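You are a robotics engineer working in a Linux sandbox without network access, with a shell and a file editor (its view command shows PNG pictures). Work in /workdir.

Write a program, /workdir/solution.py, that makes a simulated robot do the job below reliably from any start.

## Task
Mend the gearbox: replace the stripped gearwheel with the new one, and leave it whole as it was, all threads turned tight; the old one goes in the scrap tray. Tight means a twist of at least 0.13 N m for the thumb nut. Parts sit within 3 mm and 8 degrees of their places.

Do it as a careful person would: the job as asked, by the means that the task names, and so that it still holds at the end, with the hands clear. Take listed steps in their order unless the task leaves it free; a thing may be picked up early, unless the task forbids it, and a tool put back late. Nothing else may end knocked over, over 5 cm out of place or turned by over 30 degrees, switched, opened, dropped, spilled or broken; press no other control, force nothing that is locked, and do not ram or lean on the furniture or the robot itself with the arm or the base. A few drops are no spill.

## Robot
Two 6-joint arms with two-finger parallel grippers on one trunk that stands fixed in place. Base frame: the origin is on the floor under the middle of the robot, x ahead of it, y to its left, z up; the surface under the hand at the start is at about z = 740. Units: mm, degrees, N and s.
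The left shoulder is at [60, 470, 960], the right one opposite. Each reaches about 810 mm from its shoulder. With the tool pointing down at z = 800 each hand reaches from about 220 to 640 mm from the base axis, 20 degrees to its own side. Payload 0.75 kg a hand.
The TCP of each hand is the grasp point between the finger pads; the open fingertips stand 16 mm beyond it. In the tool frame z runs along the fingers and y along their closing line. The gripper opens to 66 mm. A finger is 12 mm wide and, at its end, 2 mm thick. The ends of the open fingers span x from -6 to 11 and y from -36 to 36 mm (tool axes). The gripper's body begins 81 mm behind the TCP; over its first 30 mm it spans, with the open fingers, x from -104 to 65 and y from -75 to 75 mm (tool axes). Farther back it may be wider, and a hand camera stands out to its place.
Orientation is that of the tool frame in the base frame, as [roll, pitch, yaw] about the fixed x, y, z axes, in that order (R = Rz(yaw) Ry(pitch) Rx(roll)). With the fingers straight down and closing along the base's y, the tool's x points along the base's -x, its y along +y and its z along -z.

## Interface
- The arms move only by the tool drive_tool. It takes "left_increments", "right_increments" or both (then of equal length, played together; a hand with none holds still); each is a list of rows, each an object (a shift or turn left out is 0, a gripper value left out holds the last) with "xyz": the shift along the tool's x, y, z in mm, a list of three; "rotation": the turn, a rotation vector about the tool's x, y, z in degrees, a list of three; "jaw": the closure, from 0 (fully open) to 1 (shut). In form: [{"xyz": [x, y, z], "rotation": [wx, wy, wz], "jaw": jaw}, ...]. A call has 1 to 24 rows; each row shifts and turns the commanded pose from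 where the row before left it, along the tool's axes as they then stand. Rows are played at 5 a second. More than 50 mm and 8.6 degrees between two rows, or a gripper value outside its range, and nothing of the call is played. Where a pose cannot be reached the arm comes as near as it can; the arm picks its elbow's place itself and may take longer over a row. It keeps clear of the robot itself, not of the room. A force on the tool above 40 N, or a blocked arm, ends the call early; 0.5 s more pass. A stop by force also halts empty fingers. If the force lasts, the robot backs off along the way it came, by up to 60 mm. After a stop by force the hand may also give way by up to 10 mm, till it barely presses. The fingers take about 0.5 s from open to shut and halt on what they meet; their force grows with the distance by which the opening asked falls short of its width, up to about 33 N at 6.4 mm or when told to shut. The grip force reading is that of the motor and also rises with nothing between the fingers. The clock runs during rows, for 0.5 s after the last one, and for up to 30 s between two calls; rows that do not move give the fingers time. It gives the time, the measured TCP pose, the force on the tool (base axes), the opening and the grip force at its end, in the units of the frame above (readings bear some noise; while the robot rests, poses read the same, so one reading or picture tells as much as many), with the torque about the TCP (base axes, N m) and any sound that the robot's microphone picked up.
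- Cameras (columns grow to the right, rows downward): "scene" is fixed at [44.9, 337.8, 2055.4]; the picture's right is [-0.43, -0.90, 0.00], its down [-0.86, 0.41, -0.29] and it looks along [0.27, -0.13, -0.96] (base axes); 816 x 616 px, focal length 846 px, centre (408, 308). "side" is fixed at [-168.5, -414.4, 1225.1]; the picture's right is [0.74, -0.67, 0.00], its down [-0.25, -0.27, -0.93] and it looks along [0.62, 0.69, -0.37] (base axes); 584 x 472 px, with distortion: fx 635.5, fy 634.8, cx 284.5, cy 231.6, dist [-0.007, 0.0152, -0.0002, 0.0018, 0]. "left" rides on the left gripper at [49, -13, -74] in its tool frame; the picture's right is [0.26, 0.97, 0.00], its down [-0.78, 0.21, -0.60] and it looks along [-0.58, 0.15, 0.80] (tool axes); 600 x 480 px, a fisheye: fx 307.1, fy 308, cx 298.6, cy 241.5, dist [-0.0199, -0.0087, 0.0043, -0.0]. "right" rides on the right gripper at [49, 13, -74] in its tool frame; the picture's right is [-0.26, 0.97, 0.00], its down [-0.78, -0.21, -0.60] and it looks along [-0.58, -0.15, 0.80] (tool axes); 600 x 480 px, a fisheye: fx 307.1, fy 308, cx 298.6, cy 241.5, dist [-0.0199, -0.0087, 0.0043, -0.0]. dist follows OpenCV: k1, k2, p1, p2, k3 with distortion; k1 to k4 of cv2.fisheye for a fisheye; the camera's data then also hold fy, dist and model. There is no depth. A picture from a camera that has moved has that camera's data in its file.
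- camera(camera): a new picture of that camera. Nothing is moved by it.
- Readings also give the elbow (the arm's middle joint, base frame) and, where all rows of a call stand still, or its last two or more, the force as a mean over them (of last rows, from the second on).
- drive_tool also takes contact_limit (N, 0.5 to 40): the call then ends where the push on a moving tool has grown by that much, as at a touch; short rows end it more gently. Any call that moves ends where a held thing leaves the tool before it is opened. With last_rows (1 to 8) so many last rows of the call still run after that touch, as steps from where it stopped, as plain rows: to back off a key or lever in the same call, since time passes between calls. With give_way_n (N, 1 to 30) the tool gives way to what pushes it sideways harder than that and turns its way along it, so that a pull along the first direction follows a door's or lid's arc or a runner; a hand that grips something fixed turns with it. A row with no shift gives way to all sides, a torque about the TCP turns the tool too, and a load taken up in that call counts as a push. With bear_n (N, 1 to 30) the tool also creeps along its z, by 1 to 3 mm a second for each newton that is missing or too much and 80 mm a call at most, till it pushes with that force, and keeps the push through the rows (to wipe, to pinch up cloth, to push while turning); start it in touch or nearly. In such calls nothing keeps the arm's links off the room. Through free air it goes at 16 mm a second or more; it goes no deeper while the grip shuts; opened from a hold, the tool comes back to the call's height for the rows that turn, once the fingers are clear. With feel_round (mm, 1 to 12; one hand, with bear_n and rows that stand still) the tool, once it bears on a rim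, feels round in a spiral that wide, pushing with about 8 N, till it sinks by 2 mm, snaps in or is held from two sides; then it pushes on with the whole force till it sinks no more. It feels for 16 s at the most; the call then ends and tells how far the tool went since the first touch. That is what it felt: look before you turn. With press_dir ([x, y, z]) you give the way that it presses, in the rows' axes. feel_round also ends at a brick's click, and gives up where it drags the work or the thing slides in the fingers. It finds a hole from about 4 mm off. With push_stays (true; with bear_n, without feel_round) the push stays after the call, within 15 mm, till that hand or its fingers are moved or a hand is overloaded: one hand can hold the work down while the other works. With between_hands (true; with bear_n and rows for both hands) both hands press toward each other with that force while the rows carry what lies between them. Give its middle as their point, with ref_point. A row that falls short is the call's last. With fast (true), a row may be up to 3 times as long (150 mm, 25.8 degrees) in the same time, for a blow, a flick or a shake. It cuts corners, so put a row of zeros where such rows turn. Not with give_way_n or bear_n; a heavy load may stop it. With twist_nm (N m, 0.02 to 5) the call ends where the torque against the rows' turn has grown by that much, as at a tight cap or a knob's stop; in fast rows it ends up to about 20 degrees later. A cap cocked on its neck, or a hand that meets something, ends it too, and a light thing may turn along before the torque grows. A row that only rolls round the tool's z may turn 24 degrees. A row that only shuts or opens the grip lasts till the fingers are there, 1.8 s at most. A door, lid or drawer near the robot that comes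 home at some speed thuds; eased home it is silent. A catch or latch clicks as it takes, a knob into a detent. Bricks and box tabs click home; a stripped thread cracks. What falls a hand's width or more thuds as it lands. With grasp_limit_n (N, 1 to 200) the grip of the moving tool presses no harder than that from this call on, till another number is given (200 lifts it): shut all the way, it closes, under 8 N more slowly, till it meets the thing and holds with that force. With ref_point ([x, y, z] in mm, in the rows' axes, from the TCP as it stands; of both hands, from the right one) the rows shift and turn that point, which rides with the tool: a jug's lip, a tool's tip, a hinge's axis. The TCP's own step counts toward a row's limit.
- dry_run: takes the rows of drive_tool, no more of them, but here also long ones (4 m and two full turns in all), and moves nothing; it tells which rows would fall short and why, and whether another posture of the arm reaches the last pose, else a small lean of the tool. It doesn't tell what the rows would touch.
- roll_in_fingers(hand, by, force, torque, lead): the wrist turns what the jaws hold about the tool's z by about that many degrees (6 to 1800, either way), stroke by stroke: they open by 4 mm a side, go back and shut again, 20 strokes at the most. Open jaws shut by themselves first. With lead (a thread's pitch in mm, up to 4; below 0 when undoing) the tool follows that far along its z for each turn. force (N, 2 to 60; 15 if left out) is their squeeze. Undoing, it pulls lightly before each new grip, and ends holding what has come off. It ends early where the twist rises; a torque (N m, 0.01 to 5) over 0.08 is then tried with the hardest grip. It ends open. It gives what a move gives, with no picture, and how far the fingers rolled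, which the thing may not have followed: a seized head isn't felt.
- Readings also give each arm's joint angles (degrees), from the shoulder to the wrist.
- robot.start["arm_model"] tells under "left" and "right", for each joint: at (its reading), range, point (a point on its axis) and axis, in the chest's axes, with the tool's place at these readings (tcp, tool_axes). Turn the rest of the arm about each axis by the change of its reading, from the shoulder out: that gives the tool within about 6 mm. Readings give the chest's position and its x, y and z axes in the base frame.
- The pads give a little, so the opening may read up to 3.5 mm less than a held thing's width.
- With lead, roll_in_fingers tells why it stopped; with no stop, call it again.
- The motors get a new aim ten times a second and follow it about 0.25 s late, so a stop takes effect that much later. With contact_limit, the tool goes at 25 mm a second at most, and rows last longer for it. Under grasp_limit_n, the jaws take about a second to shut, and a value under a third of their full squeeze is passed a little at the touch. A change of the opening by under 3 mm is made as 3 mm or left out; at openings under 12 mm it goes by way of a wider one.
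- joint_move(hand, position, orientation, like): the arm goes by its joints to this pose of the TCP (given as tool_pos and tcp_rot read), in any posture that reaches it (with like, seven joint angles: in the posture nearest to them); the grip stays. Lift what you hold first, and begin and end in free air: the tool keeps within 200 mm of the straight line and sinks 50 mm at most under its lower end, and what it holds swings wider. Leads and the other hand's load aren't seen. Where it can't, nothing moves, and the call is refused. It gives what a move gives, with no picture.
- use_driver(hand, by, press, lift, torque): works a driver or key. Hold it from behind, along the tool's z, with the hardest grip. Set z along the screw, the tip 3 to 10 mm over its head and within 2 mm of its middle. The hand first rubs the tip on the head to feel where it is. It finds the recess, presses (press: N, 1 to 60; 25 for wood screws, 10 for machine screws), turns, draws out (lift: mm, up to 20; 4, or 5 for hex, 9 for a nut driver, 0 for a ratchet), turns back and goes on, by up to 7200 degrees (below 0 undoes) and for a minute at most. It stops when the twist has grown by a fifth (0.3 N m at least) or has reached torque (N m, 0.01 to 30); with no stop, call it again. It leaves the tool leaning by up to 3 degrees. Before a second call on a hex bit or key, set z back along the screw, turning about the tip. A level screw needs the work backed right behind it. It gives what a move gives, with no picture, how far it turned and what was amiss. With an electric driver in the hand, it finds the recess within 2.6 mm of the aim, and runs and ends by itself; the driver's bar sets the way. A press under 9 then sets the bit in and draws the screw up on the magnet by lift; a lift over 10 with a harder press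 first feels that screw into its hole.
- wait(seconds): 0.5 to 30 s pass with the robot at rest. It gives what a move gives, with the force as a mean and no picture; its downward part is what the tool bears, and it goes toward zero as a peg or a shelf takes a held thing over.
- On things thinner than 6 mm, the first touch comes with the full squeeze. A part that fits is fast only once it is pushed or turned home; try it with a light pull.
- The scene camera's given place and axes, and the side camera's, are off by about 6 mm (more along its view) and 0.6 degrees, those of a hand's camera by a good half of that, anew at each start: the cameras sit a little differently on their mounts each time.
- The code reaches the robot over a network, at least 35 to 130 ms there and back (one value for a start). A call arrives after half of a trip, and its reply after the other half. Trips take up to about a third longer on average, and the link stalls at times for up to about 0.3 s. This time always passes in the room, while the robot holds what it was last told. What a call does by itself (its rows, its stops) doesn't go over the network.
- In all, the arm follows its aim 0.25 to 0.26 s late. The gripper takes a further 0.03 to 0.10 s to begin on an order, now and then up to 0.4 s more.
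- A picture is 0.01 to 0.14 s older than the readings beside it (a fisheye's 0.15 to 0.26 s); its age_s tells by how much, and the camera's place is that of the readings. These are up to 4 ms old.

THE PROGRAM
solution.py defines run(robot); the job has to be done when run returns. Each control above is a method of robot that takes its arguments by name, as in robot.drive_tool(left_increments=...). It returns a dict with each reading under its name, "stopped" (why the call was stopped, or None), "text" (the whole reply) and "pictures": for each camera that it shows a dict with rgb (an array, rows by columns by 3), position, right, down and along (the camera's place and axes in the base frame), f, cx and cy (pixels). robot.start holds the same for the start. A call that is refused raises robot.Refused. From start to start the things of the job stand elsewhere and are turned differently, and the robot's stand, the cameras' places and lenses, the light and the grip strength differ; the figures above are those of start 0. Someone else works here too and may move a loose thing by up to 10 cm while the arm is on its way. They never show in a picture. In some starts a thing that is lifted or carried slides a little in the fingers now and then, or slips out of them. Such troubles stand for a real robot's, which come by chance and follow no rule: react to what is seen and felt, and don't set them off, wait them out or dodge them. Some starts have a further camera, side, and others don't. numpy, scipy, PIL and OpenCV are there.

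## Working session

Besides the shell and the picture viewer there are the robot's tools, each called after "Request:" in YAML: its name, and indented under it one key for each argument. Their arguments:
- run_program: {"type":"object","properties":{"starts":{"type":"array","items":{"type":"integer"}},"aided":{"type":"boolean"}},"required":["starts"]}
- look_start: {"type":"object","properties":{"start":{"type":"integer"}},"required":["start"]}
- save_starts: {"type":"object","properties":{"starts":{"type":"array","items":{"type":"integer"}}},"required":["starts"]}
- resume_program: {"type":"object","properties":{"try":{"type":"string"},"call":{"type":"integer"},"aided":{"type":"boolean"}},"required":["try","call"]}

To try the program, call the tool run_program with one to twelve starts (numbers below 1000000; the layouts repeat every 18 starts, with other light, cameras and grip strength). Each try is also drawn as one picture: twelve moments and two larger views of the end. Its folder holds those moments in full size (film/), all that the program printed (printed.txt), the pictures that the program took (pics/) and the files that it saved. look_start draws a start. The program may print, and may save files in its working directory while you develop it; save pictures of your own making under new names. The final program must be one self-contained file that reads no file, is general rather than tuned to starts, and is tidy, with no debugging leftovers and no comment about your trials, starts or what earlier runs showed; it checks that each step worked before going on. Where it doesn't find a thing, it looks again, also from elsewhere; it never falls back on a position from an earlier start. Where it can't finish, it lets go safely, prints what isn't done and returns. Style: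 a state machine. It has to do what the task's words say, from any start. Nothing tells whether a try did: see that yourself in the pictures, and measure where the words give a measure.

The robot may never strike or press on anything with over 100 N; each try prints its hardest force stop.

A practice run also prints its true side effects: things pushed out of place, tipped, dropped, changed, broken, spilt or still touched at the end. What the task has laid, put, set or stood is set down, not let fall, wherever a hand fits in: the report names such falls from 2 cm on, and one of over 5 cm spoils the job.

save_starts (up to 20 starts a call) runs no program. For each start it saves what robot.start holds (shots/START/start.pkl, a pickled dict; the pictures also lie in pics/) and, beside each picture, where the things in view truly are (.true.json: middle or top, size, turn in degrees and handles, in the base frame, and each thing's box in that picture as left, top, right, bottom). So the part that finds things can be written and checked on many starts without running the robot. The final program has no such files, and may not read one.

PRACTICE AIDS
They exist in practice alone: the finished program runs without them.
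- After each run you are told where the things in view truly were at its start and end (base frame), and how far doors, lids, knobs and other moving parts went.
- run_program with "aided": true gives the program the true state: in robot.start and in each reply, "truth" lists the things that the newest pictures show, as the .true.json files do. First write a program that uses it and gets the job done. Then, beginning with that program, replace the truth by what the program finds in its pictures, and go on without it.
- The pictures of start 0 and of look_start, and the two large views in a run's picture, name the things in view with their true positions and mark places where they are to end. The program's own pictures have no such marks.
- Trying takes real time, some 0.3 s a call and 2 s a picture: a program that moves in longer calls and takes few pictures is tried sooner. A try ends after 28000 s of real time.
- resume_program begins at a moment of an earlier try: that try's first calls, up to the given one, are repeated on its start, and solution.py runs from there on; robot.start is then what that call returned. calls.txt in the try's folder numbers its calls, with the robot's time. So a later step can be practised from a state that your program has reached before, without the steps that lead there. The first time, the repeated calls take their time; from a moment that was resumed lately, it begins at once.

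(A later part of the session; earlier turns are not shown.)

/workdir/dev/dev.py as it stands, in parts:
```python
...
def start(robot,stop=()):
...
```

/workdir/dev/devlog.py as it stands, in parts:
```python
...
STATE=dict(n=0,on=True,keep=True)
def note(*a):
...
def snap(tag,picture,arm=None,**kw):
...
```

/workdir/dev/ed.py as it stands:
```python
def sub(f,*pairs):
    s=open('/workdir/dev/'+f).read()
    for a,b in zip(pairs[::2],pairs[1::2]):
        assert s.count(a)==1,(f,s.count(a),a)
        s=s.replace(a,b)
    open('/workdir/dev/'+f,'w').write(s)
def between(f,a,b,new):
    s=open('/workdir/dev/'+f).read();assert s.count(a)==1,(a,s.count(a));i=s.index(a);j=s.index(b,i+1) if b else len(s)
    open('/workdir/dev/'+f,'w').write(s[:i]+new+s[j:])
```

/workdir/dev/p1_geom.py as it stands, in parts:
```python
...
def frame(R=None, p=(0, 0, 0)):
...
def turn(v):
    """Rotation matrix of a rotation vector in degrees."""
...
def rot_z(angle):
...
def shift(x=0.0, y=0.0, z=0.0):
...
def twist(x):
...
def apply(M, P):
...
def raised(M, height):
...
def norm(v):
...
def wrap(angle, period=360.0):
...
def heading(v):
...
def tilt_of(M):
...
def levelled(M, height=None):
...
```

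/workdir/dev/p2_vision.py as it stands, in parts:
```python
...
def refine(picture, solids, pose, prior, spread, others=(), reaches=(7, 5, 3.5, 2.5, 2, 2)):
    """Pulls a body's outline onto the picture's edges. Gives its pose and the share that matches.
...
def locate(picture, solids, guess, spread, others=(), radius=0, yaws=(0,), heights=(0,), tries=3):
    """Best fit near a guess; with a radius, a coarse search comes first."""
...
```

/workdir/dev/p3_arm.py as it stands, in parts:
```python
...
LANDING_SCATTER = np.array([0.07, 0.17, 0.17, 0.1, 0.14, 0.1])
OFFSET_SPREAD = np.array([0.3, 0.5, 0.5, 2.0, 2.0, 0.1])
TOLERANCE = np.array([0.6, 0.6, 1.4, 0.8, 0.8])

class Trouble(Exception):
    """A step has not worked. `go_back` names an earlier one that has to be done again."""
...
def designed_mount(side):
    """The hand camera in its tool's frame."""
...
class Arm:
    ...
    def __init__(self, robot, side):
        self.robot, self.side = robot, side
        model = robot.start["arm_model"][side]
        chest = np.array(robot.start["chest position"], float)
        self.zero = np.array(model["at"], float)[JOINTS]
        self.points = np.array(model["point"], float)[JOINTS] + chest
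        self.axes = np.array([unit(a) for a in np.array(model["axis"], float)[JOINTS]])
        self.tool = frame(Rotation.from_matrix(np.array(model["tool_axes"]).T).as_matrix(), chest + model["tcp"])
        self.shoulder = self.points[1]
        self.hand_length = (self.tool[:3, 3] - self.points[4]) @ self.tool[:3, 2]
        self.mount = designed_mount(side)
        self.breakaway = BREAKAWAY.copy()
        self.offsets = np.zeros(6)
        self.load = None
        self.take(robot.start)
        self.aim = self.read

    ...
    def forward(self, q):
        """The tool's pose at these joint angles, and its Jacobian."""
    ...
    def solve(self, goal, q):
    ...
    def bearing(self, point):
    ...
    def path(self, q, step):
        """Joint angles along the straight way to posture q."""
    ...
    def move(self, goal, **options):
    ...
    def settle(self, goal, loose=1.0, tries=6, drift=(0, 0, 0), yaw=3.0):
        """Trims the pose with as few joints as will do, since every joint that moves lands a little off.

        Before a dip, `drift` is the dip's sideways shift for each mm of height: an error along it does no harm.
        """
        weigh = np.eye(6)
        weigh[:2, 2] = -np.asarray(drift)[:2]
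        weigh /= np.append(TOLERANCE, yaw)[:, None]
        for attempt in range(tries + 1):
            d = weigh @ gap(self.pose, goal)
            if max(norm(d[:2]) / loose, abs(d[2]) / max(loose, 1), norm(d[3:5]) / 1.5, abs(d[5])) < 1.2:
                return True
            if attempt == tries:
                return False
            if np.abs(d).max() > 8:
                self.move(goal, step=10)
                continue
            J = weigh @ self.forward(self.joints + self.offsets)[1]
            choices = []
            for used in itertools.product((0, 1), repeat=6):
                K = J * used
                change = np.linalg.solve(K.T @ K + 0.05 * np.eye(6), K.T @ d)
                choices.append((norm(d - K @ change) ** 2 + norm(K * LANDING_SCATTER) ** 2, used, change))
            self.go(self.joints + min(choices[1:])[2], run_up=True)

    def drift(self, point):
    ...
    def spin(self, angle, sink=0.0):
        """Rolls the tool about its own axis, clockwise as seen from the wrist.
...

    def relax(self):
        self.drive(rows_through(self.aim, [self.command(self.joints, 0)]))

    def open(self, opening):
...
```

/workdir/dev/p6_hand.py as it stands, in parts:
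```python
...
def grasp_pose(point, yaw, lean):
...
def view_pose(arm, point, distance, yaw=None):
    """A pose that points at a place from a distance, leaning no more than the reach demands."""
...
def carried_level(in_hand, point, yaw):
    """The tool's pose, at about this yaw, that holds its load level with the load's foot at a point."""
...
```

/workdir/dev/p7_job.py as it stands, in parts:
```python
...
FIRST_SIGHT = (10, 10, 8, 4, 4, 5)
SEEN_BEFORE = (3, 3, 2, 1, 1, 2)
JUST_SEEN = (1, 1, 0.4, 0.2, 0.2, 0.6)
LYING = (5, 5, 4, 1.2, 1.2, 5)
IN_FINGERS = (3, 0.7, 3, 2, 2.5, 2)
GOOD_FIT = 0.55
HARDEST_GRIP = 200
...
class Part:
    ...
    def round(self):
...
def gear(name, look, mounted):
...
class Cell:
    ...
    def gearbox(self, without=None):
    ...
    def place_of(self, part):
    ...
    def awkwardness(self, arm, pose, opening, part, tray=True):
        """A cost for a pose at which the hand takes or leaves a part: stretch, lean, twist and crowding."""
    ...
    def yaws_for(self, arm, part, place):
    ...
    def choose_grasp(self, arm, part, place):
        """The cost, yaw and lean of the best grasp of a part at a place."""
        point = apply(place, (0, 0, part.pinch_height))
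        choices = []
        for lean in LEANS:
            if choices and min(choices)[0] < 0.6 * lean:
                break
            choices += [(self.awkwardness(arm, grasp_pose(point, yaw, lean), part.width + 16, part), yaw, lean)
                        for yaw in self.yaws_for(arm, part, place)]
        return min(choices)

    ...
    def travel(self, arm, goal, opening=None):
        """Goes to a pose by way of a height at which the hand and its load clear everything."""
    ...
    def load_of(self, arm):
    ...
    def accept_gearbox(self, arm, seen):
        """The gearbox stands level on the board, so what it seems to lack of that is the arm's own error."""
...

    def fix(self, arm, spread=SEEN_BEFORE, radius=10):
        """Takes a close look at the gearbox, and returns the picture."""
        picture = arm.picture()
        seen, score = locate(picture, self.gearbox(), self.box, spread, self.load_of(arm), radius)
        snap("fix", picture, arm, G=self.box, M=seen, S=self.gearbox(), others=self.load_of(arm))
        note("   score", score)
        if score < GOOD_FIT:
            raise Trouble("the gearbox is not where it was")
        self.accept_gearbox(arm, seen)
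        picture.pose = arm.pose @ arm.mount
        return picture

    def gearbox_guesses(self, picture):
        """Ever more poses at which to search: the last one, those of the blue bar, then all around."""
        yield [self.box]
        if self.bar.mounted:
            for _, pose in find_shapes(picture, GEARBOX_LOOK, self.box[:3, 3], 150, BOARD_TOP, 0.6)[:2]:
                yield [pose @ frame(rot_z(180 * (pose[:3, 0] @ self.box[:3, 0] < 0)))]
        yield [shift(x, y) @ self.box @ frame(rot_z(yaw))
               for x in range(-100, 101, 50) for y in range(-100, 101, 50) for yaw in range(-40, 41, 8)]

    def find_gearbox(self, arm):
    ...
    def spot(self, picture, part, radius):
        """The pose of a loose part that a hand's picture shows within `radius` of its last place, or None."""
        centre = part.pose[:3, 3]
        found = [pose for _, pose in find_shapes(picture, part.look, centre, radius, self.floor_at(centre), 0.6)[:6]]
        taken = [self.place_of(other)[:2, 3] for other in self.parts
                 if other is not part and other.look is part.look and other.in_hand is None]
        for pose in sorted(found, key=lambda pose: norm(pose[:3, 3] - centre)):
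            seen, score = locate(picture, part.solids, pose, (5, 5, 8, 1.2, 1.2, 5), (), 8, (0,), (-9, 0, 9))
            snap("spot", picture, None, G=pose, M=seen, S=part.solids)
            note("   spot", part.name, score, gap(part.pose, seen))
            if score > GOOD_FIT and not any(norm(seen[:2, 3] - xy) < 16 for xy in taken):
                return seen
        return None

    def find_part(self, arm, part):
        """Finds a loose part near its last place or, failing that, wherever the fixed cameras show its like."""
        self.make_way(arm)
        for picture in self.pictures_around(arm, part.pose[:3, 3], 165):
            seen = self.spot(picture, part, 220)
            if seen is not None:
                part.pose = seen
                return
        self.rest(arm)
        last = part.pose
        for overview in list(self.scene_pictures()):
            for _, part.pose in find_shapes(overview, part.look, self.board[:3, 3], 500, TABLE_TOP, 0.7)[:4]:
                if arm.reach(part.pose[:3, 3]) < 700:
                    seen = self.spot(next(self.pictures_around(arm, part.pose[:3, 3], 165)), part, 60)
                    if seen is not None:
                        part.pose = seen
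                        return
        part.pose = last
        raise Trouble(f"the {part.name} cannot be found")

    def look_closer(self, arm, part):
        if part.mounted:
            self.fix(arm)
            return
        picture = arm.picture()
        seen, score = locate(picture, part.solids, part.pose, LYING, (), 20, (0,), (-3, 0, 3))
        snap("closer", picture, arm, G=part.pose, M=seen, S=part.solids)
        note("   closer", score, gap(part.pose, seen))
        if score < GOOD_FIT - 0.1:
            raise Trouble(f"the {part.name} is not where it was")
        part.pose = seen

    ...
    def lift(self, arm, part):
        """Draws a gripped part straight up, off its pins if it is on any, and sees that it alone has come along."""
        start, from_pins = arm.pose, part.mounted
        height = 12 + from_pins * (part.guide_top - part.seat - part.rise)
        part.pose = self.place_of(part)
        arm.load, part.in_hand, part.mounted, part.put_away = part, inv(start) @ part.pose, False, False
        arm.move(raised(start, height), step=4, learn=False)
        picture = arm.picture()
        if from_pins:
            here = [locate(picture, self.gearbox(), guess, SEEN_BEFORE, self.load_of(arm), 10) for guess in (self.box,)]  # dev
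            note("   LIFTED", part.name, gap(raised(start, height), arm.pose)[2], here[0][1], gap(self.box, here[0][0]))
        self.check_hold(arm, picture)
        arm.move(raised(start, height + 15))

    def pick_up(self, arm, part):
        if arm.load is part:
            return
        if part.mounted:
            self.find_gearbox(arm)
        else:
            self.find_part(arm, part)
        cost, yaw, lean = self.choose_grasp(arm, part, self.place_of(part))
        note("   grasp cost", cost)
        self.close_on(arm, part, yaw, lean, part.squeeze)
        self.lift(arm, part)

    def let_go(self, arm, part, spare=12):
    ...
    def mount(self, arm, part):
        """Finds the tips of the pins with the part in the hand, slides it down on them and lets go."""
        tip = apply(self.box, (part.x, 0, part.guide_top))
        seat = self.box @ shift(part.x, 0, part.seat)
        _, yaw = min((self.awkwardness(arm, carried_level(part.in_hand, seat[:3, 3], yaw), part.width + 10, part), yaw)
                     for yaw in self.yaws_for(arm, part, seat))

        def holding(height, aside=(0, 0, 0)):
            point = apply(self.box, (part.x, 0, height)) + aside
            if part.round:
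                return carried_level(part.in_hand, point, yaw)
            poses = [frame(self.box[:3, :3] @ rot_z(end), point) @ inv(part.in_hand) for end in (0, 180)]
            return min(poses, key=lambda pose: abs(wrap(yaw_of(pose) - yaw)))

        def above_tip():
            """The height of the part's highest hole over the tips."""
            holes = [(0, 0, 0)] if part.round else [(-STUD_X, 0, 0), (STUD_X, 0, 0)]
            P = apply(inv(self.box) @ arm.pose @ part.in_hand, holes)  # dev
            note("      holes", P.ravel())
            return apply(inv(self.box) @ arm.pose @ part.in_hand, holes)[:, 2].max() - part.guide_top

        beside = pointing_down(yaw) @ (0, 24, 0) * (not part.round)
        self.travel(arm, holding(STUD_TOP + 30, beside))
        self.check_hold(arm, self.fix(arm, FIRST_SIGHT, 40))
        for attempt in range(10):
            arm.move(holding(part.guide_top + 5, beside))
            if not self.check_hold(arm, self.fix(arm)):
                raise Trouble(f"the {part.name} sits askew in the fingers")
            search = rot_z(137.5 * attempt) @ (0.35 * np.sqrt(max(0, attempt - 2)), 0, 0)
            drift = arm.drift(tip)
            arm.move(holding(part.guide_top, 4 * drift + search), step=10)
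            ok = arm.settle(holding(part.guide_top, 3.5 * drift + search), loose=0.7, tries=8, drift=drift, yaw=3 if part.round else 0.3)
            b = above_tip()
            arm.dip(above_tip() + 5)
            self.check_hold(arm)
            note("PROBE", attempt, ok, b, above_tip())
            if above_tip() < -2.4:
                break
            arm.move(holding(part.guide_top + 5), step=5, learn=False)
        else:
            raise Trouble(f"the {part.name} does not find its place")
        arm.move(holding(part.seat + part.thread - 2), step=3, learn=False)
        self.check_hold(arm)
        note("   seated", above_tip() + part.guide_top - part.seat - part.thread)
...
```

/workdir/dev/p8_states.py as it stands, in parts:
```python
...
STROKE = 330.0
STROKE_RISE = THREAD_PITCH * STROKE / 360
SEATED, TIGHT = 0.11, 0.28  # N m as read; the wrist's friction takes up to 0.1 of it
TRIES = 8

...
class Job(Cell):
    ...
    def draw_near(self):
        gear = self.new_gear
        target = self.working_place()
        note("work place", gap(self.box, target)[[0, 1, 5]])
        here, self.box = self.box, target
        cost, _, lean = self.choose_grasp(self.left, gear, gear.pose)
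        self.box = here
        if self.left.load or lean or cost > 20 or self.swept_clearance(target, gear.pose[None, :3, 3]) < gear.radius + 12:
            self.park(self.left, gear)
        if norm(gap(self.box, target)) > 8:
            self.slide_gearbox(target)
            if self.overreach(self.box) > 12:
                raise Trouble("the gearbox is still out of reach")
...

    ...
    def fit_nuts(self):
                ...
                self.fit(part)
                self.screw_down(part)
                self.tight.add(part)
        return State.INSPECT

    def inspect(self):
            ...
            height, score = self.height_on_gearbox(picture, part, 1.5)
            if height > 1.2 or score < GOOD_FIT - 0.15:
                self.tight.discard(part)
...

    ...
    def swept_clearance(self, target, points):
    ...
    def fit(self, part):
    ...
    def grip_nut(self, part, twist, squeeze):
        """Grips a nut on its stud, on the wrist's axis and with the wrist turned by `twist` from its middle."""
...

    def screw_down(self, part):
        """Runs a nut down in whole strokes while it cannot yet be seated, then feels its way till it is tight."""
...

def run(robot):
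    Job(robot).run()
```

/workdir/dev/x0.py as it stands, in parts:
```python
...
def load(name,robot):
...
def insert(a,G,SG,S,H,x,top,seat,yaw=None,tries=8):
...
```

```bash
cd /workdir/dev
python - <<'EOF'
from ed import *
sub('p3_arm.py',
'OFFSET_SPREAD = np.array([0.3, 0.5, 0.5, 2.0, 2.0, 0.1])\n',
'ROLL_FRICTION = 0.05  # N m\nOFFSET_SPREAD = np.array([0.3, 0.5, 0.5, 2.0, 2.0, 0.1])\n',
'        self.load = None\n','        self.roll_known = False\n        self.roll_samples = [(2.0, 0.28)]\n        self.load = None\n',
'    def relax(self):','''    def felt_twist(self):
        """The torque on what the fingers have just turned.

        Its reading is noisy and the roll's lag behind its aim is not, so the readings serve to scale the lag.
        """
        lag = wrap(self.solve(self.aim, self.joints)[5] - self.joints[5])
        self.roll_samples.append((lag, self.torque))
        lags, torques = np.array(self.roll_samples).T
        return lag * (lags @ torques) / (lags @ lags) - ROLL_FRICTION

    def relax(self):''')
between('p7_job.py','    def fix(self','    def gearbox_guesses','''    def fix(self, arm):
        """Takes a close look at the gearbox, and returns the picture."""
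        picture, solids, others = arm.picture(), self.gearbox(), self.load_of(arm)
        seen, score = locate(picture, solids, self.box, SEEN_BEFORE, others, 10)
        if score < GOOD_FIT + 0.15:
            note("   weak", score)
            wider = locate(picture, solids, self.box, FIRST_SIGHT, others, 50, (-4, 0, 4), (-4, 0, 4))
            if wider[1] > score + 0.05:
                seen, score = wider
        snap("fix", picture, arm, G=self.box, M=seen, S=solids, others=others)
        note("   score", score)
        if score < GOOD_FIT:
            raise Trouble("the gearbox is not where it was")
        self.accept_gearbox(arm, seen)
        picture.pose = arm.pose @ arm.mount
        return picture

    def learn_roll(self, arm):
        """Measures the offset of the wrist's roll: with it wrong, the gearbox seems to shift as the hand passes over."""
        centre, views = apply(self.box, (0, 0, 60)), []
        for side in (-60, 60):
            self.travel(arm, view_pose(arm, centre + rot_z(arm.bearing(centre)) @ (0, side, 0), 130))
            self.fix(arm)
            views.append((arm.joints, inv(arm.pose) @ self.box))
        for _ in range(3):
            tools = [arm.forward(joints + arm.offsets)[0] for joints, _ in views]
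            boxes = [levelled(tool @ seen, BOARD_TOP) for tool, (_, seen) in zip(tools, views)]
            way = gap(*tools)[:2]
            seen_way = gap(*[box @ inv(seen) for box, (_, seen) in zip(boxes, views)])[:2] - gap(*boxes)[:2]
            error = wrap(heading(seen_way) - heading(way))
            note("   roll", error, norm(seen_way) - norm(way), gap(*boxes))
            if abs(error) > 14 or abs(norm(seen_way) - norm(way)) > 5 or abs(gap(*boxes)[5]) > 1.5:
                raise Trouble("the gearbox has moved between two looks")
            arm.offsets[5] += error
        arm.roll_known, self.box = True, boxes[1]

''')
sub('p7_job.py',
'''                    picture.pose = arm.pose @ arm.mount
                    return picture
''','''                    if not arm.roll_known:
                        self.learn_roll(arm)
                        return self.find_gearbox(arm)
                    picture.pose = arm.pose @ arm.mount
                    return picture
''',
'self.fix(arm, FIRST_SIGHT, 40)','self.fix(arm)',
'JUST_SEEN = (1, 1, 0.4, 0.2, 0.2, 0.6)\n','')
EOF
cat > t23.py <<'EOF'
from view import *
import devlog;devlog.STATE['on']=False
# check learn_roll formula against the full fits
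for f in sorted(glob.glob('/workdir/runs/030_*/views.pkl')):
    out,true,L,R=pickle.load(open(f,'rb'))
    for arm in (L,R):
        V={v['k']:v for v in out if v['side']==arm.side and v['score']>0.62}
        if (0,70,130,0) not in V or (0,-70,130,0) not in V: print('skip');continue
        views=[(V[k]['joints'],V[k]['rel']) for k in ((0,-70,130,0),(0,70,130,0))]
        E=[]
        for _ in range(3):
            tools = [arm.forward(joints + arm.offsets)[0] for joints, _ in views]
            boxes = [levelled(tool @ seen, BOARD_TOP) for tool, (_, seen) in zip(tools, views)]
            way = gap(*tools)[:2]
            seen_way = gap(*[box @ inv(seen) for box, (_, seen) in zip(boxes, views)])[:2] - gap(*boxes)[:2]
            error = wrap(heading(seen_way) - heading(way))
            arm.offsets[5] += error;E.append(error)
        print(f[14:25],arm.side,np.array(E),arm.offsets,round(norm(seen_way)-norm(way),1),gap(*boxes))
EOF
python t23.py
```

```text
030_start0/ left [-0.6  -1.2  -2.39] [ 0.    0.14  0.15 -1.65  2.49 -4.18] -1.4 [-3.82  5.19  0.    0.    0.   -0.03]
030_start0/ right [1.93 0.11 0.01] [ 0.   -0.08  0.02  0.41  2.38  2.05] -0.7 [ 2.91  0.67  0.    0.    0.   -0.33]
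030_start1/ left [ -7.99 -15.98 -31.96] [  0.     0.49   0.29  -6.4    0.53 -55.93] -1.9 [-24.71  74.93   0.     0.     0.     0.1 ]
030_start1/ right [-0.65 -0.   -0.  ] [ 0.    0.06  0.04 -3.37  0.1  -0.66] 0.0 [ 2.65  0.01  0.    0.    0.   -0.18]
030_start10 left [0.69 1.38 2.76] [ 0.   -0.15 -0.1   0.78 -0.62  4.83] -0.7 [ 3.45 -5.7   0.    0.    0.   -0.03]
030_start10 right [-4.92 -0.31 -0.02] [ 0.    0.04  0.   -5.06 -0.63 -5.25] -0.6 [ 5.27  2.12  0.    0.    0.   -0.17]
030_start14 left [-1.72 -3.43 -6.86] [  0.    -0.09  -0.06   2.18  -0.12 -12.01] -0.5 [-10.98  14.53   0.     0.     0.     0.01]
030_start14 right [-0.6  -0.04 -0.  ] [ 0.   -0.03  0.02 -0.56  1.24 -0.64] -0.5 [ 2.92  0.12  0.    0.    0.   -0.06]
030_start2/ left [1.49 2.98 5.96] [ 0.    0.09  0.07 -2.75  0.83 10.43] -1.8 [  7.56 -12.34   0.     0.     0.    -0.06]
030_start2/ right [2.79 0.01 0.  ] [ 0.    0.02  0.02 -0.67  0.28  2.8 ] -1.4 [ 2.05  1.92  0.    0.    0.   -0.26]
030_start3/ left [ -2.55  -5.11 -10.22] [  0.     0.07  -0.04  -0.13  -3.39 -17.88] 0.3 [-14.64  22.22   0.     0.     0.    -0.05]
030_start3/ right [-1.14 -0.02 -0.  ] [ 0.    0.29  0.18 -5.31  0.71 -1.16] -0.7 [ 2.99  0.09  0.    0.    0.   -0.22]
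030_start6/ left [-0.97 -1.93 -3.83] [ 0.   -0.07 -0.02  0.97  0.6  -6.73] 0.3 [-10.62   6.96   0.     0.     0.    -0.06]
030_start6/ right [-1.43 -0.09 -0.01] [ 0.   -0.09 -0.03 -0.54  0.61 -1.52] -0.3 [ 3.74 -0.51  0.    0.    0.    0.02]
030_start8/ left [2.27 4.55 9.09] [ 0.   -0.06 -0.07  0.93 -1.36 15.91] -0.8 [ 15.47 -15.39   0.     0.     0.     0.02]
030_start8/ right [0.49 0.03 0.  ] [ 0.    0.16  0.11 -2.81  0.67  0.52] -0.9 [ 3.83 -0.08  0.    0.    0.   -0.08]
```

```bash
cd /workdir/dev; python - <<'EOF'
from ed import *
between('p7_job.py','        for _ in range(3):\n            tools =','    def gearbox_guesses','''        tools = [arm.forward(joints + arm.offsets)[0] for joints, _ in views]
        boxes = [levelled(tool @ seen) for tool, (_, seen) in zip(tools, views)]
        way = gap(*tools)[:2]
        seen_way = gap(*[box @ inv(seen) for box, (_, seen) in zip(boxes, views)])[:2] - gap(*boxes)[:2]
        error = wrap(heading(seen_way) - heading(way))
        note("   roll", error, norm(seen_way) - norm(way), gap(*boxes))
        if abs(error) > 14 or abs(norm(seen_way) - norm(way)) > 5 or abs(gap(*boxes)[5]) > 1.5:
            raise Trouble("the gearbox has moved between two looks")
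        arm.offsets[5] += error * arm.clockwise
        arm.roll_known, self.box = True, levelled(arm.pose @ views[1][1], BOARD_TOP)

''')
sub('p3_arm.py',
'        self.mount = designed_mount(side)\n','        self.clockwise = np.sign(self.axes[5] @ self.tool[:3, 2])\n        self.mount = designed_mount(side)\n',
'lag = wrap(self.solve(self.aim, self.joints)[5] - self.joints[5])','lag = self.clockwise * (self.solve(self.aim, self.joints) - self.joints)[5]')

# tilted loose parts, bar the same way round
between('p7_job.py','        for pose in sorted(found, key=lambda pose: norm(pose[:3, 3] - centre)):','    def find_part','''        for pose in sorted(found, key=lambda pose: norm(pose[:3, 3] - centre)):
            if pose[:3, 0] @ part.pose[:3, 0] < 0:
                pose = pose @ frame(rot_z(180))
            seen, score = locate(picture, part.solids, pose, (5, 5, 8, 1.2, 1.2, 5), (), 8, (0,), (-9, 0, 9))
            if score < GOOD_FIT + 0.2:
                slants = [seen @ frame(turn(rot_z(way) @ (12, 0, 0)), (0, 0, dz)) for way in range(0, 360, 60) for dz in (0, 5)]
                slanted = max((refine(picture, part.solids, start, start, SLANTING) for start in slants), key=lambda fit: fit[1])
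                note("   slanted", score, slanted[1], tilt_of(slanted[0]))
                if slanted[1] > score + 0.1:
                    seen, score = slanted
            snap("spot", picture, None, G=pose, M=seen, S=part.solids)
            note("   spot", part.name, score, gap(part.pose, seen))
            if score > GOOD_FIT and not any(norm(seen[:2, 3] - xy) < 16 for xy in taken):
                return seen
        return None

''')
sub('p7_job.py','LYING = (5, 5, 4, 1.2, 1.2, 5)\n','LYING = (5, 5, 4, 1.2, 1.2, 5)\nSLANTING = (5, 5, 5, 6, 6, 5)\n',
'''            choices += [(self.awkwardness(arm, grasp_pose(point, yaw, lean), part.width + 16, part), yaw, lean)
                        for yaw in self.yaws_for(arm, part, place)]
''','''            for yaw in self.yaws_for(arm, part, place):
                pose = grasp_pose(point, yaw, lean)
                slope = np.degrees(abs(pose[:3, 1] @ place[:3, 2]))
                choices.append((self.awkwardness(arm, pose, part.width + 16, part) + 4 * max(0.0, slope - 2), yaw, lean))
''',
'''        _, yaw = min((self.awkwardness(arm, carried_level(part.in_hand, seat[:3, 3], yaw), part.width + 10, part), yaw)
                     for yaw in self.yaws_for(arm, part, seat))
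''','''        choices = []
        for yaw in self.yaws_for(arm, part, seat):
            pose = carried_level(part.in_hand, seat[:3, 3], yaw)
            reversed_ends = not part.round and (pose @ part.in_hand)[:3, 0] @ seat[:3, 0] < 0
            choices.append((self.awkwardness(arm, pose, part.width + 10, part) + 40 * reversed_ends, yaw))
        yaw = min(choices)[1]
''',
'''            here = [locate(picture, self.gearbox(), guess, SEEN_BEFORE, self.load_of(arm), 10) for guess in (self.box,)]  # dev
            note("   LIFTED", part.name, gap(raised(start, height), arm.pose)[2], here[0][1], gap(self.box, here[0][0]))
''','''            body, score = max((locate(picture, self.gearbox(), guess, SEEN_BEFORE, self.load_of(arm), 10)
                               for guess in (self.box, arm.pose @ inv(start) @ self.box)), key=lambda fit: fit[1])
            risen = gap(self.box @ shift(part.x), body @ shift(part.x))[2]
            note("   LIFTED", part.name, gap(start, arm.pose)[2], score, risen)
            if gap(start, arm.pose)[2] - risen * (score > GOOD_FIT) < 0.35 * height:
                arm.move(start, step=4, learn=False)
                part.mounted = True
                self.let_go(arm, part)
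                raise Trouble(f"the {part.name} sticks to the gearbox")
''',
'''            ok = arm.settle(holding(part.guide_top, 3.5 * drift + search), loose=0.7, tries=8, drift=drift, yaw=3 if part.round else 0.3)
            b = above_tip()
''','''            arm.settle(holding(part.guide_top, 3.5 * drift + search), 0.7, 8, drift, 3 if part.round else 0.3)
            b = above_tip(), gap(holding(part.guide_top, 3.5 * drift + search), arm.pose)  # dev
''','note("PROBE", attempt, ok, b, above_tip())','note("PROBE", attempt, b, above_tip())',
'''        cost, yaw, lean = self.choose_grasp(arm, part, self.place_of(part))
        note("   grasp cost", cost)
''','''        _, yaw, lean = self.choose_grasp(arm, part, self.place_of(part))
        note("   grasp cost", _)
''')
sub('p8_states.py',
'SEATED, TIGHT = 0.11, 0.28  # N m as read; the wrist\'s friction takes up to 0.1 of it\n','SEATED, TIGHT_ENOUGH, TIGHT = 0.07, 0.17, 0.21  # N m\n',
'''                self.screw_down(part)
''','''                self.screw_down(part)
                self.tighten(part)
''','if height > 1.2 or','if height > 2.2 or',
'if self.left.load or lean or cost > 20 or self.swept_clearance(target, gear.pose[None, :3, 3]) < gear.radius + 12:',
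'in_the_way = self.swept_clearance(target, gear.pose[None, :3, 3]) < gear.radius + 12\n        if self.left.load or lean or cost > 20 or in_the_way:')
between('p8_states.py','    def screw_down','def run(robot)','''    def turn_until(self, twist, step, farthest):
        """Turns the gripped nut on in steps till it resists with this twist. Gives the greatest twist felt."""
        felt = [0.0]
        while len(felt) * step <= farthest and felt[-1] < twist:
            self.left.spin(step)
            felt.append(self.left.felt_twist())
        note("   felt", step, np.array(felt[1:]), np.array(self.left.roll_samples[1 - len(felt):]).T)
        return max(felt)

    def screw_down(self, part):
        """Runs a nut down in whole strokes while it cannot yet be seated, then feels its way to the seat."""
        for _ in range(12):
            free_run = part.turns_left > STROKE / 360 + 0.3
            self.grip_nut(part, STROKE / 2, part.squeeze if free_run else HARDEST_GRIP)
            part.turns_left -= STROKE / 360
            if free_run:
                self.left.spin(STROKE, sink=1)
            elif self.turn_until(SEATED, 12, STROKE) >= SEATED:
                return
            part.rise = max(0.0, part.rise - STROKE_RISE)
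        raise Trouble(f"the {part.name} does not come down on the bar")

    def tighten(self, part):
        """Tightens a seated nut in short strokes. The fingers close across the bar, so that the nut stays between them."""
        arm, greatest = self.left, 0.0
        for stroke in range(5):
            across = heading(self.box[:3, 0]) + 20 - arm.bearing(self.place_of(part)[:3, 3])
            self.grip_nut(part, wrap(across, 180), HARDEST_GRIP)
            if part.rise > 2:
                raise Trouble(f"the {part.name} binds above the bar")
            greatest = max(greatest, self.turn_until(TIGHT, 3, 48))
            if greatest >= (TIGHT if stroke < 2 else TIGHT_ENOUGH):
                arm.relax()
                return self.let_go(arm, part, 16)
        raise Trouble(f"the {part.name} does not get tight")


''')
EOF
python build.py /tmp/sol.py
cat > /workdir/stub.py <<'EOF'
import sys;sys.path.insert(0,'/workdir/dev')
import dev
def run(robot): dev.start(robot)
EOF
mv /workdir/stub.py /workdir/dev/stub.py; cp stub.py ../solution.py; grep -n "def spin" -A10 p3_arm.py
```

```text
long 1139 128
long 1140 129
long 1432 128
/tmp/sol.py 1710 lines
238:    def spin(self, angle, sink=0.0):
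239-        """Rolls the tool about its own axis, clockwise as seen from the wrist.
240-
241-        With `sink` at 1 the arm is on the point of sinking; with more it presses, by some 5 N for each 1 more.
242-        """
243-        count = int(np.ceil(abs(angle) / 21))
244-        rows = rows_through(self.aim, [self.command(self.joints, np.array((0, -sink, 0, 0, 0, 0)))]) if sink else []
245-        self.drive(rows + [{"rotation": [0, 0, round(angle / count, 2)]}] * count + [{}])
246-
247-    def felt_twist(self):
248-        """The torque on what the fingers have just turned.
```

```bash
cd /workdir/dev; sed -i 's/count = int(np.ceil(abs(angle) \/ 21))/count = int(abs(angle) \/ 21) + 1/' p3_arm.py
```

```text
(no output)
```

Request:
run_program:
  starts: [1,6,22,23,25,27,29,30]
  aided: true

```text
start 1: the program ran to its end; ended at 1049 s after 640 calls; force stops 0; side effects: none; picture: runs/031_start1/film.png
truly, at the start (base frame, mm): gearbox bed middle [343.0, 23.0, 799.0], turned -62.0 degrees; idler gear middle [335.0, 38.0, 809.0], turned -62.0 degrees; gearwheel middle [495.0, 170.0, 753.0], turned -170.0 degrees; bearing bar middle [343.0, 23.0, 831.0], turned -62.0 degrees; thumb nut middle [314.0, 78.0, 843.0], turned -62.0 degrees; thumb nut middle [372.0, -32.0, 843.0], turned -62.0 degrees; stripped gearwheel middle [351.0, 8.0, 817.0], turned -62.0 degrees; scrap top [419.0, -137.0, 753.0], turned -113.0 degrees; scrap tray middle [419.0, -137.0, 760.0], turned -113.0 degrees; gearbox work board middle [389.0, 4.0, 744.0], turned -78.0 degrees; gearbox leaflet middle [719.0, -9.0, 873.0], turned -91.0 degrees
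truly, at the end (base frame, mm): gearbox bed middle [342.0, 27.0, 799.0], turned -62.0 degrees; idler gear middle [335.0, 42.0, 809.0], turned -62.0 degrees; gearwheel middle [351.0, 12.0, 817.0], turned 25.0 degrees; bearing bar middle [342.0, 27.0, 831.0], turned -62.0 degrees; thumb nut middle [313.0, 82.0, 843.0], turned 55.0 degrees; thumb nut middle [372.0, -27.0, 843.0], turned -85.0 degrees; stripped gearwheel middle [415.0, -140.0, 761.0], turned -127.0 degrees; scrap top [417.0, -134.0, 753.0], turned -114.0 degrees; blue club t-shirt middle [514.0, -465.0, 775.0], its own corners (two of the hem, then the upper outer ends) [[538.0, -525.0, 741.0], [491.0, -474.0, 741.0], [525.0, -359.0, 741.0], [553.0, -440.0, 741.0]], the middle of its top edge [536.0, -449.0, 817.0], 17% lying open; scrap tray middle [417.0, -134.0, 760.0], turned -114.0 degrees
!! 206 stopped in row 13 (left hand): the held thing left the tool; the commanded pose is now the measured one []
While taking the bearing bar off: the left arm was stopped: stopped in row 13 (left hand): the held thing left the tool; the commanded pose is now the measured one.
While fitting the new gearwheel: the new gearwheel is not where it was.
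While fitting the new gearwheel: the new gearwheel is not where it was.
The gearbox is mended, and the stripped gearwheel lies in the scrap tray.

start 6: the program ran to its end; ended at 1020 s after 632 calls; force stops 0; side effects: none; picture: runs/031_start6/film.png
truly, at the start (base frame, mm): gearbox bed middle [466.0, 35.0, 799.0], turned -96.0 degrees; idler gear middle [467.0, 52.0, 809.0], turned -96.0 degrees; gearwheel middle [356.0, 112.0, 757.0], turned -20.0 degrees; bearing bar middle [466.0, 35.0, 831.0], turned -96.0 degrees; thumb nut middle [472.0, 97.0, 843.0], turned -96.0 degrees; thumb nut middle [459.0, -26.0, 843.0], turned -96.0 degrees; stripped gearwheel middle [464.0, 18.0, 817.0], turned -96.0 degrees; scrap top [442.0, -119.0, 753.0], turned -114.0 degrees; scrap tray middle [442.0, -119.0, 760.0], turned -114.0 degrees; gearbox work board middle [426.0, 32.0, 744.0], turned -98.0 degrees
truly, at the end (base frame, mm): gearbox bed middle [463.0, 38.0, 799.0], turned -96.0 degrees; idler gear middle [465.0, 54.0, 809.0], turned -96.0 degrees; gearwheel middle [462.0, 21.0, 817.0], turned -50.0 degrees; bearing bar middle [463.0, 37.0, 831.0], turned -96.0 degrees; thumb nut middle [470.0, 99.0, 843.0], turned 58.0 degrees; thumb nut middle [457.0, -24.0, 843.0], turned 138.0 degrees; stripped gearwheel middle [442.0, -120.0, 761.0], turned -140.0 degrees; scrap top [443.0, -119.0, 753.0], turned -114.0 degrees; blue club t-shirt middle [564.0, -465.0, 775.0], its own corners (two of the hem, then the upper outer ends) [[588.0, -525.0, 741.0], [541.0, -474.0, 741.0], [575.0, -359.0, 741.0], [603.0, -440.0, 741.0]], the middle of its top edge [586.0, -449.0, 817.0], 17% lying open; scrap tray middle [443.0, -119.0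, 760.0], turned -114.0 degrees
While fitting the bearing bar: the bearing bar is not where it was.
The gearbox is mended, and the stripped gearwheel lies in the scrap tray.

start 22: the program ran to its end; ended at 959 s after 603 calls; force stops 0; side effects: none; picture: runs/031_start22/film.png
truly, at the start (base frame, mm): gearbox bed middle [390.0, 69.0, 799.0], turned -71.0 degrees; idler gear middle [385.0, 85.0, 809.0], turned -71.0 degrees; gearwheel middle [512.0, 254.0, 757.0], turned -129.0 degrees; bearing bar middle [390.0, 69.0, 831.0], turned -71.0 degrees; thumb nut middle [371.0, 128.0, 843.0], turned -71.0 degrees; thumb nut middle [410.0, 10.0, 843.0], turned -71.0 degrees; stripped gearwheel middle [396.0, 53.0, 817.0], turned -71.0 degrees; scrap top [479.0, -106.0, 753.0], turned -83.0 degrees; scrap tray middle [479.0, -106.0, 760.0], turned -83.0 degrees; gearbox work board middle [419.0, 56.0, 744.0], turned -83.0 degrees
truly, at the end (base frame, mm): gearbox bed middle [388.0, 74.0, 799.0], turned -72.0 degrees; idler gear middle [383.0, 90.0, 809.0], turned -72.0 degrees; gearwheel middle [394.0, 57.0, 817.0], turned -109.0 degrees; bearing bar middle [388.0, 74.0, 831.0], turned -72.0 degrees; thumb nut middle [369.0, 132.0, 843.0], turned -173.0 degrees; thumb nut middle [408.0, 15.0, 843.0], turned -83.0 degrees; stripped gearwheel middle [475.0, -105.0, 761.0], turned -123.0 degrees; scrap top [480.0, -107.0, 753.0], turned -83.0 degrees; blue club t-shirt middle [564.0, -465.0, 775.0], its own corners (two of the hem, then the upper outer ends) [[588.0, -525.0, 741.0], [541.0, -474.0, 741.0], [575.0, -359.0, 741.0], [603.0, -440.0, 741.0]], the middle of its top edge [586.0, -449.0, 817.0], 17% lying open
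The gearbox is mended, and the stripped gearwheel lies in the scrap tray.

start 23: the program ran to its end; ended at 980 s after 556 calls; force stops 0; side effects: none; picture: runs/031_start23/film.png
truly, at the start (base frame, mm): gearbox bed middle [422.0, 57.0, 799.0], turned -128.0 degrees; idler gear middle [433.0, 71.0, 809.0], turned -128.0 degrees; gearwheel middle [489.0, 255.0, 757.0], turned -156.0 degrees; bearing bar middle [422.0, 57.0, 831.0], turned -128.0 degrees; thumb nut middle [460.0, 107.0, 843.0], turned -128.0 degrees; thumb nut middle [385.0, 8.0, 843.0], turned -128.0 degrees; stripped gearwheel middle [412.0, 44.0, 817.0], turned -128.0 degrees; scrap top [472.0, -118.0, 753.0], turned -108.0 degrees; gearbox work board middle [402.0, 26.0, 744.0], turned -90.0 degrees; scrap tray middle [472.0, -118.0, 760.0], turned -108.0 degrees; gearbox leaflet middle [653.0, 168.0, 873.0], turned -90.0 degrees
truly, at the end (base frame, mm): gearbox bed middle [418.0, 62.0, 799.0], turned -127.0 degrees; idler gear middle [429.0, 75.0, 809.0], turned -127.0 degrees; gearwheel middle [408.0, 48.0, 817.0], turned -91.0 degrees; bearing bar middle [418.0, 62.0, 831.0], turned -127.0 degrees; thumb nut middle [456.0, 111.0, 843.0], turned -143.0 degrees; thumb nut middle [381.0, 13.0, 843.0], turned -101.0 degrees; stripped gearwheel middle [467.0, -112.0, 761.0], turned -172.0 degrees; scrap top [471.0, -114.0, 753.0], turned -109.0 degrees; blue club t-shirt middle [464.0, -465.0, 775.0], its own corners (two of the hem, then the upper outer ends) [[488.0, -525.0, 741.0], [441.0, -474.0, 741.0], [475.0, -359.0, 741.0], [503.0, -440.0, 741.0]], the middle of its top edge [486.0, -449.0, 817.0], 17% lying open; tape measure middle [650.0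, 554.0, 773.0], turned -115.0 degrees
The gearbox is mended, and the stripped gearwheel lies in the scrap tray.

start 25: the program ran to its end; ended at 1115 s after 709 calls; force stops 0; side effects: none; picture: runs/031_start25/film.png
truly, at the start (base frame, mm): gearbox bed middle [347.0, 99.0, 799.0], turned -55.0 degrees; idler gear middle [337.0, 112.0, 809.0], turned -55.0 degrees; gearwheel middle [501.0, 230.0, 757.0], turned -21.0 degrees; bearing bar middle [347.0, 99.0, 831.0], turned -55.0 degrees; thumb nut middle [311.0, 149.0, 843.0], turned -55.0 degrees; thumb nut middle [383.0, 48.0, 843.0], turned -55.0 degrees; stripped gearwheel middle [357.0, 85.0, 817.0], turned -55.0 degrees; scrap top [341.0, -84.0, 753.0], turned 92.0 degrees; scrap tray middle [341.0, -84.0, 760.0], turned 92.0 degrees; gearbox work board middle [352.0, 70.0, 744.0], turned -101.0 degrees; gearbox leaflet middle [696.0, 15.0, 873.0], turned -96.0 degrees
truly, at the end (base frame, mm): gearbox bed middle [345.0, 105.0, 799.0], turned -60.0 degrees; idler gear middle [336.0, 120.0, 809.0], turned -60.0 degrees; gearwheel middle [353.0, 91.0, 817.0], turned 25.0 degrees; bearing bar middle [345.0, 106.0, 831.0], turned -60.0 degrees; thumb nut middle [314.0, 159.0, 843.0], turned -164.0 degrees; thumb nut middle [376.0, 52.0, 843.0], turned -147.0 degrees; stripped gearwheel middle [335.0, -73.0, 761.0], turned -65.0 degrees; scrap top [341.0, -85.0, 753.0], turned 92.0 degrees; blue club t-shirt middle [464.0, -465.0, 775.0], its own corners (two of the hem, then the upper outer ends) [[488.0, -525.0, 741.0], [441.0, -474.0, 741.0], [475.0, -359.0, 741.0], [503.0, -440.0, 741.0]], the middle of its top edge [486.0, -449.0, 817.0], 17% lying open;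 tape measure middle [650.0, 554.0, 773.0], turned -115.0 degrees
While screwing the thumb nuts tight: the left thumb nut does not sit in its place.
While screwing the thumb nuts tight: the left thumb nut does not sit in its place.
While screwing the thumb nuts tight: the left thumb nut does not sit in its place.
While screwing the thumb nuts tight: the left thumb nut does not sit in its place.
While screwing the thumb nuts tight: the left thumb nut does not sit in its place.
The gearbox is mended, and the stripped gearwheel lies in the scrap tray.

start 27: the program ran to its end; ended at 991 s after 635 calls; force stops 0; side effects: none; picture: runs/031_start27/film.png
truly, at the start (base frame, mm): gearbox bed middle [402.0, 69.0, 799.0], turned -81.0 degrees; idler gear middle [400.0, 86.0, 809.0], turned -81.0 degrees; gearwheel middle [550.0, 230.0, 757.0], turned 35.0 degrees; bearing bar middle [402.0, 69.0, 831.0], turned -81.0 degrees; thumb nut middle [393.0, 130.0, 843.0], turned -81.0 degrees; thumb nut middle [411.0, 8.0, 843.0], turned -81.0 degrees; stripped gearwheel middle [405.0, 52.0, 817.0], turned -81.0 degrees; scrap top [457.0, -85.0, 753.0], turned -96.0 degrees; scrap tray middle [457.0, -85.0, 760.0], turned -96.0 degrees; gearbox work board middle [434.0, 87.0, 744.0], turned -96.0 degrees; blue club t-shirt middle [514.0, -415.0, 775.0], its own corners (two of the hem, then the upper outer ends) [[539.0, -474.0, 741.0], [491.0, -424.0, 741.0], [525.0, -309.0, 741.0], [553.0, -390.0, 741.0]], the middle of its top edge [536.0, -399.0, 817.0], 17% lying open
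truly, at the end (base frame, mm): gearbox bed middle [400.0, 72.0, 799.0], turned -82.0 degrees; idler gear middle [397.0, 88.0, 809.0], turned -82.0 degrees; gearwheel middle [402.0, 55.0, 817.0], turned 66.0 degrees; bearing bar middle [400.0, 72.0, 831.0], turned -82.0 degrees; thumb nut middle [391.0, 133.0, 843.0], turned 141.0 degrees; thumb nut middle [408.0, 10.0, 843.0], turned -117.0 degrees; stripped gearwheel middle [455.0, -87.0, 761.0], turned -125.0 degrees; scrap top [457.0, -84.0, 753.0], turned -96.0 degrees; blue club t-shirt middle [514.0, -415.0, 775.0], its own corners (two of the hem, then the upper outer ends) [[539.0, -474.0, 741.0], [491.0, -424.0, 741.0], [525.0, -309.0, 741.0], [553.0, -390.0, 741.0]], the middle of its top edge [536.0, -399.0, 817.0], 17% lying open
While fitting the bearing bar: the bearing bar is not where it was.
The gearbox is mended, and the stripped gearwheel lies in the scrap tray.

start 29: the program ran to its end; ended at 961 s after 582 calls; force stops 0; side effects: none; picture: runs/031_start29/film.png
truly, at the start (base frame, mm): gearbox bed middle [406.0, 74.0, 799.0], turned -104.0 degrees; idler gear middle [411.0, 91.0, 809.0], turned -104.0 degrees; gearwheel middle [510.0, 122.0, 757.0], turned -79.0 degrees; bearing bar middle [406.0, 74.0, 831.0], turned -104.0 degrees; thumb nut middle [422.0, 134.0, 843.0], turned -104.0 degrees; thumb nut middle [391.0, 14.0, 843.0], turned -104.0 degrees; stripped gearwheel middle [402.0, 58.0, 817.0], turned -104.0 degrees; scrap top [459.0, -110.0, 753.0], turned -93.0 degrees; gearbox work board middle [428.0, 59.0, 744.0], turned -93.0 degrees; scrap tray middle [459.0, -110.0, 760.0], turned -93.0 degrees
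truly, at the end (base frame, mm): gearbox bed middle [404.0, 77.0, 799.0], turned -104.0 degrees; idler gear middle [407.0, 93.0, 809.0], turned -104.0 degrees; gearwheel middle [399.0, 60.0, 817.0], turned -78.0 degrees; bearing bar middle [404.0, 77.0, 831.0], turned -104.0 degrees; thumb nut middle [418.0, 137.0, 843.0], turned 82.0 degrees; thumb nut middle [389.0, 17.0, 843.0], turned 156.0 degrees; stripped gearwheel middle [459.0, -112.0, 761.0], turned -120.0 degrees; scrap top [460.0, -111.0, 753.0], turned -93.0 degrees; blue club t-shirt middle [514.0, -415.0, 775.0], its own corners (two of the hem, then the upper outer ends) [[539.0, -474.0, 741.0], [491.0, -424.0, 741.0], [525.0, -309.0, 741.0], [553.0, -390.0, 741.0]], the middle of its top edge [536.0, -399.0, 817.0], 17% lying open
The gearbox is mended, and the stripped gearwheel lies in the scrap tray.

start 30: the program ran to its end; ended at 929 s after 578 calls; force stops 0; side effects: none; picture: runs/031_start30/film.png
truly, at the start (base frame, mm): gearbox bed middle [384.0, 77.0, 799.0], turned -83.0 degrees; idler gear middle [382.0, 94.0, 809.0], turned -83.0 degrees; gearwheel middle [411.0, 267.0, 757.0], turned 91.0 degrees; bearing bar middle [384.0, 77.0, 831.0], turned -83.0 degrees; thumb nut middle [377.0, 139.0, 843.0], turned -83.0 degrees; thumb nut middle [392.0, 15.0, 843.0], turned -83.0 degrees; stripped gearwheel middle [386.0, 60.0, 817.0], turned -83.0 degrees; scrap top [398.0, -131.0, 753.0], turned -100.0 degrees; scrap tray middle [398.0, -131.0, 760.0], turned -100.0 degrees; gearbox work board middle [389.0, 42.0, 744.0], turned -100.0 degrees; gearbox leaflet middle [671.0, 192.0, 873.0], turned -90.0 degrees; blue club t-shirt middle [464.0,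 -415.0, 775.0], its own corners (two of the hem, then the upper outer ends) [[488.0, -475.0, 741.0], [441.0, -424.0, 741.0], [475.0, -309.0, 741.0], [503.0, -390.0, 741.0]], the middle of its top edge [486.0, -399.0, 817.0], 17% lying open
truly, at the end (base frame, mm): gearbox bed middle [384.0, 77.0, 799.0], turned -83.0 degrees; idler gear middle [382.0, 94.0, 809.0], turned -83.0 degrees; gearwheel middle [386.0, 60.0, 817.0], turned 53.0 degrees; bearing bar middle [384.0, 77.0, 831.0], turned -83.0 degrees; thumb nut middle [376.0, 139.0, 843.0], turned -175.0 degrees; thumb nut middle [391.0, 16.0, 843.0], turned -140.0 degrees; stripped gearwheel middle [392.0, -131.0, 761.0], turned -112.0 degrees; scrap top [397.0, -128.0, 753.0], turned -101.0 degrees; blue club t-shirt middle [464.0, -415.0, 775.0], its own corners (two of the hem, then the upper outer ends) [[488.0, -475.0, 741.0], [441.0, -424.0, 741.0], [475.0, -309.0, 741.0], [503.0, -390.0, 741.0]], the middle of its top edge [486.0, -399.0, 817.0], 17% lying open; scrap tray middle [397.0, -128.0, 760.0], turned -101.0 degrees; tape measure middle [650.0, 604.0, 773.0], turned -115.0 degrees
The gearbox is mended, and the stripped gearwheel lies in the scrap tray.
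```

```bash
cd /workdir; cat > dev/summ.py <<'EOF'
import sys,glob,re,numpy as np
for d in sorted(glob.glob('/workdir/runs/%s*/'%sys.argv[1])):
    L=open(d+'log.txt').read();st=None;pr={};
    for l in L.split('\n'):
        if l.startswith('== '): st=l.split()[1]
        if l.startswith('PROBE'): pr[st]=pr.get(st,0)+1
    felt=[(int(m[0]),[float(x) for x in m[1].split()]) for m in re.findall(r'felt (\d+) \[([^\]]*)\]',L)]
    tw=' '.join(('%d:%.2f'%(len(v),max(v)) if s==3 else '|%d:%.2f'%(len(v),max(v))) for s,v in felt)
    sc=[float(x) for x in re.findall(r'   score (\S+)',L)];hd=[float(x) for x in re.findall(r'   held (\S+)',L)]
    print(d.split('/')[-2],'probes',list(pr.values()),'twist',tw,'| fix %.2f held %.2f'%(min(sc),min(hd,default=0)),'roll',re.findall(r'roll (\S+)',L),'risen',max(map(float,re.findall(r'LIFTED .* (\S+)\n',L)),default=0),'insp',re.findall(r'height \w+ thumb nut (\S+)',L.split('== INSPECT')[-1])[:2] if '== INSPECT' in L else '')
EOF
python dev/summ.py 031; grep -h -A3 "felt 3" runs/031_start25/log.txt runs/031_start1/log.txt | grep -v "score\|fix\|spot\|==\|find" | cut -c1-250
```

```text
031_start1 probes [1, 1, 2] twist |27:0.04 |18:0.10 8:0.27 |17:0.07 6:0.23 | fix 0.70 held 0.45 roll ['-7.12', '-0.62'] risen 0.14 insp ['0.41', '0.44']
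031_start22 probes [1, 1, 3] twist |27:0.04 |27:0.01 |19:0.07 5:0.22 |16:0.08 12:0.23 | fix 0.67 held 0.60 roll ['-4.25', '-2.49'] risen 0.31 insp ['-0.28', '0.39']
031_start23 probes [3, 1, 2] twist |17:0.07 6:0.23 |17:0.08 4:0.22 | fix 0.69 held 0.61 roll ['1.94', '3.82'] risen 0.97 insp ['0.66', '-0.40']
031_start25 probes [1, 1, 10] twist |27:0.04 |23:0.07 16:0.21 1:0.23 |19:0.10 5:0.27 | fix 0.60 held 0.52 roll ['0.68'] risen -0.06 insp ['1.02', '1.52']
031_start27 probes [1, 1, 2] twist |27:0.02 |27:0.01 |18:0.08 14:0.26 |18:0.12 16:0.20 2:0.22 | fix 0.67 held 0.61 roll ['2.01', '-1.63'] risen -0.23 insp ['-0.18', '0.21']
031_start29 probes [3, 1, 2] twist |27:0.04 |18:0.10 5:0.24 |22:0.10 7:0.24 | fix 0.64 held 0.52 roll ['3.97', '-0.18'] risen 0.38 insp ['0.65', '-0.28']
031_start30 probes [1, 1, 3] twist |27:0.03 |19:0.16 5:0.23 |17:0.12 9:0.23 | fix 0.63 held 0.56 roll ['-1.19', '0.62'] risen 0.81 insp ['0.22', '0.48']
031_start6 probes [4, 2, 4] twist |18:0.08 13:0.22 |23:0.15 9:0.24 | fix 0.70 held 0.61 roll ['-0.92', '-0.79'] risen 1.24 insp ['0.49', '-0.03']
   felt 3 [0.09 0.09 0.1  0.13 0.16 0.13 0.15 0.12 0.07 0.06 0.08 0.14 0.16 0.19 0.21 0.19] [[1.27 1.21 1.29 1.47 1.74 1.47 1.62 1.39 0.95 0.87 1.03 1.54 1.69 1.84 1.98 1.85]
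 [0.16 0.17 0.19 0.22 0.21 0.19 0.22 0.16 0.14 0.07 0.16 0.21 0.25 0.26 0.32 0.29]]
   weak 0.57
--
   felt 3 [0.23] [[2.12]
 [0.33]]
   grasp cost 3.49
--
   felt 3 [0.14 0.17 0.13 0.2  0.27] [[1.46 1.76 1.39 1.94 2.44]
 [0.17 0.21 0.24 0.29 0.34]]
--
   felt 3 [0.12 0.1  0.08 0.08 0.1  0.16 0.19 0.27] [[1.58 1.36 1.14 1.08 1.2  1.67 1.85 2.41]
 [0.14 0.2  0.17 0.2  0.26 0.28 0.29 0.36]]
   grasp cost 21.22
--
   felt 3 [0.09 0.08 0.17 0.14 0.21 0.23] [[1.03 0.93 1.65 1.42 1.91 2.05]
 [0.14 0.17 0.21 0.23 0.23 0.33]]
```

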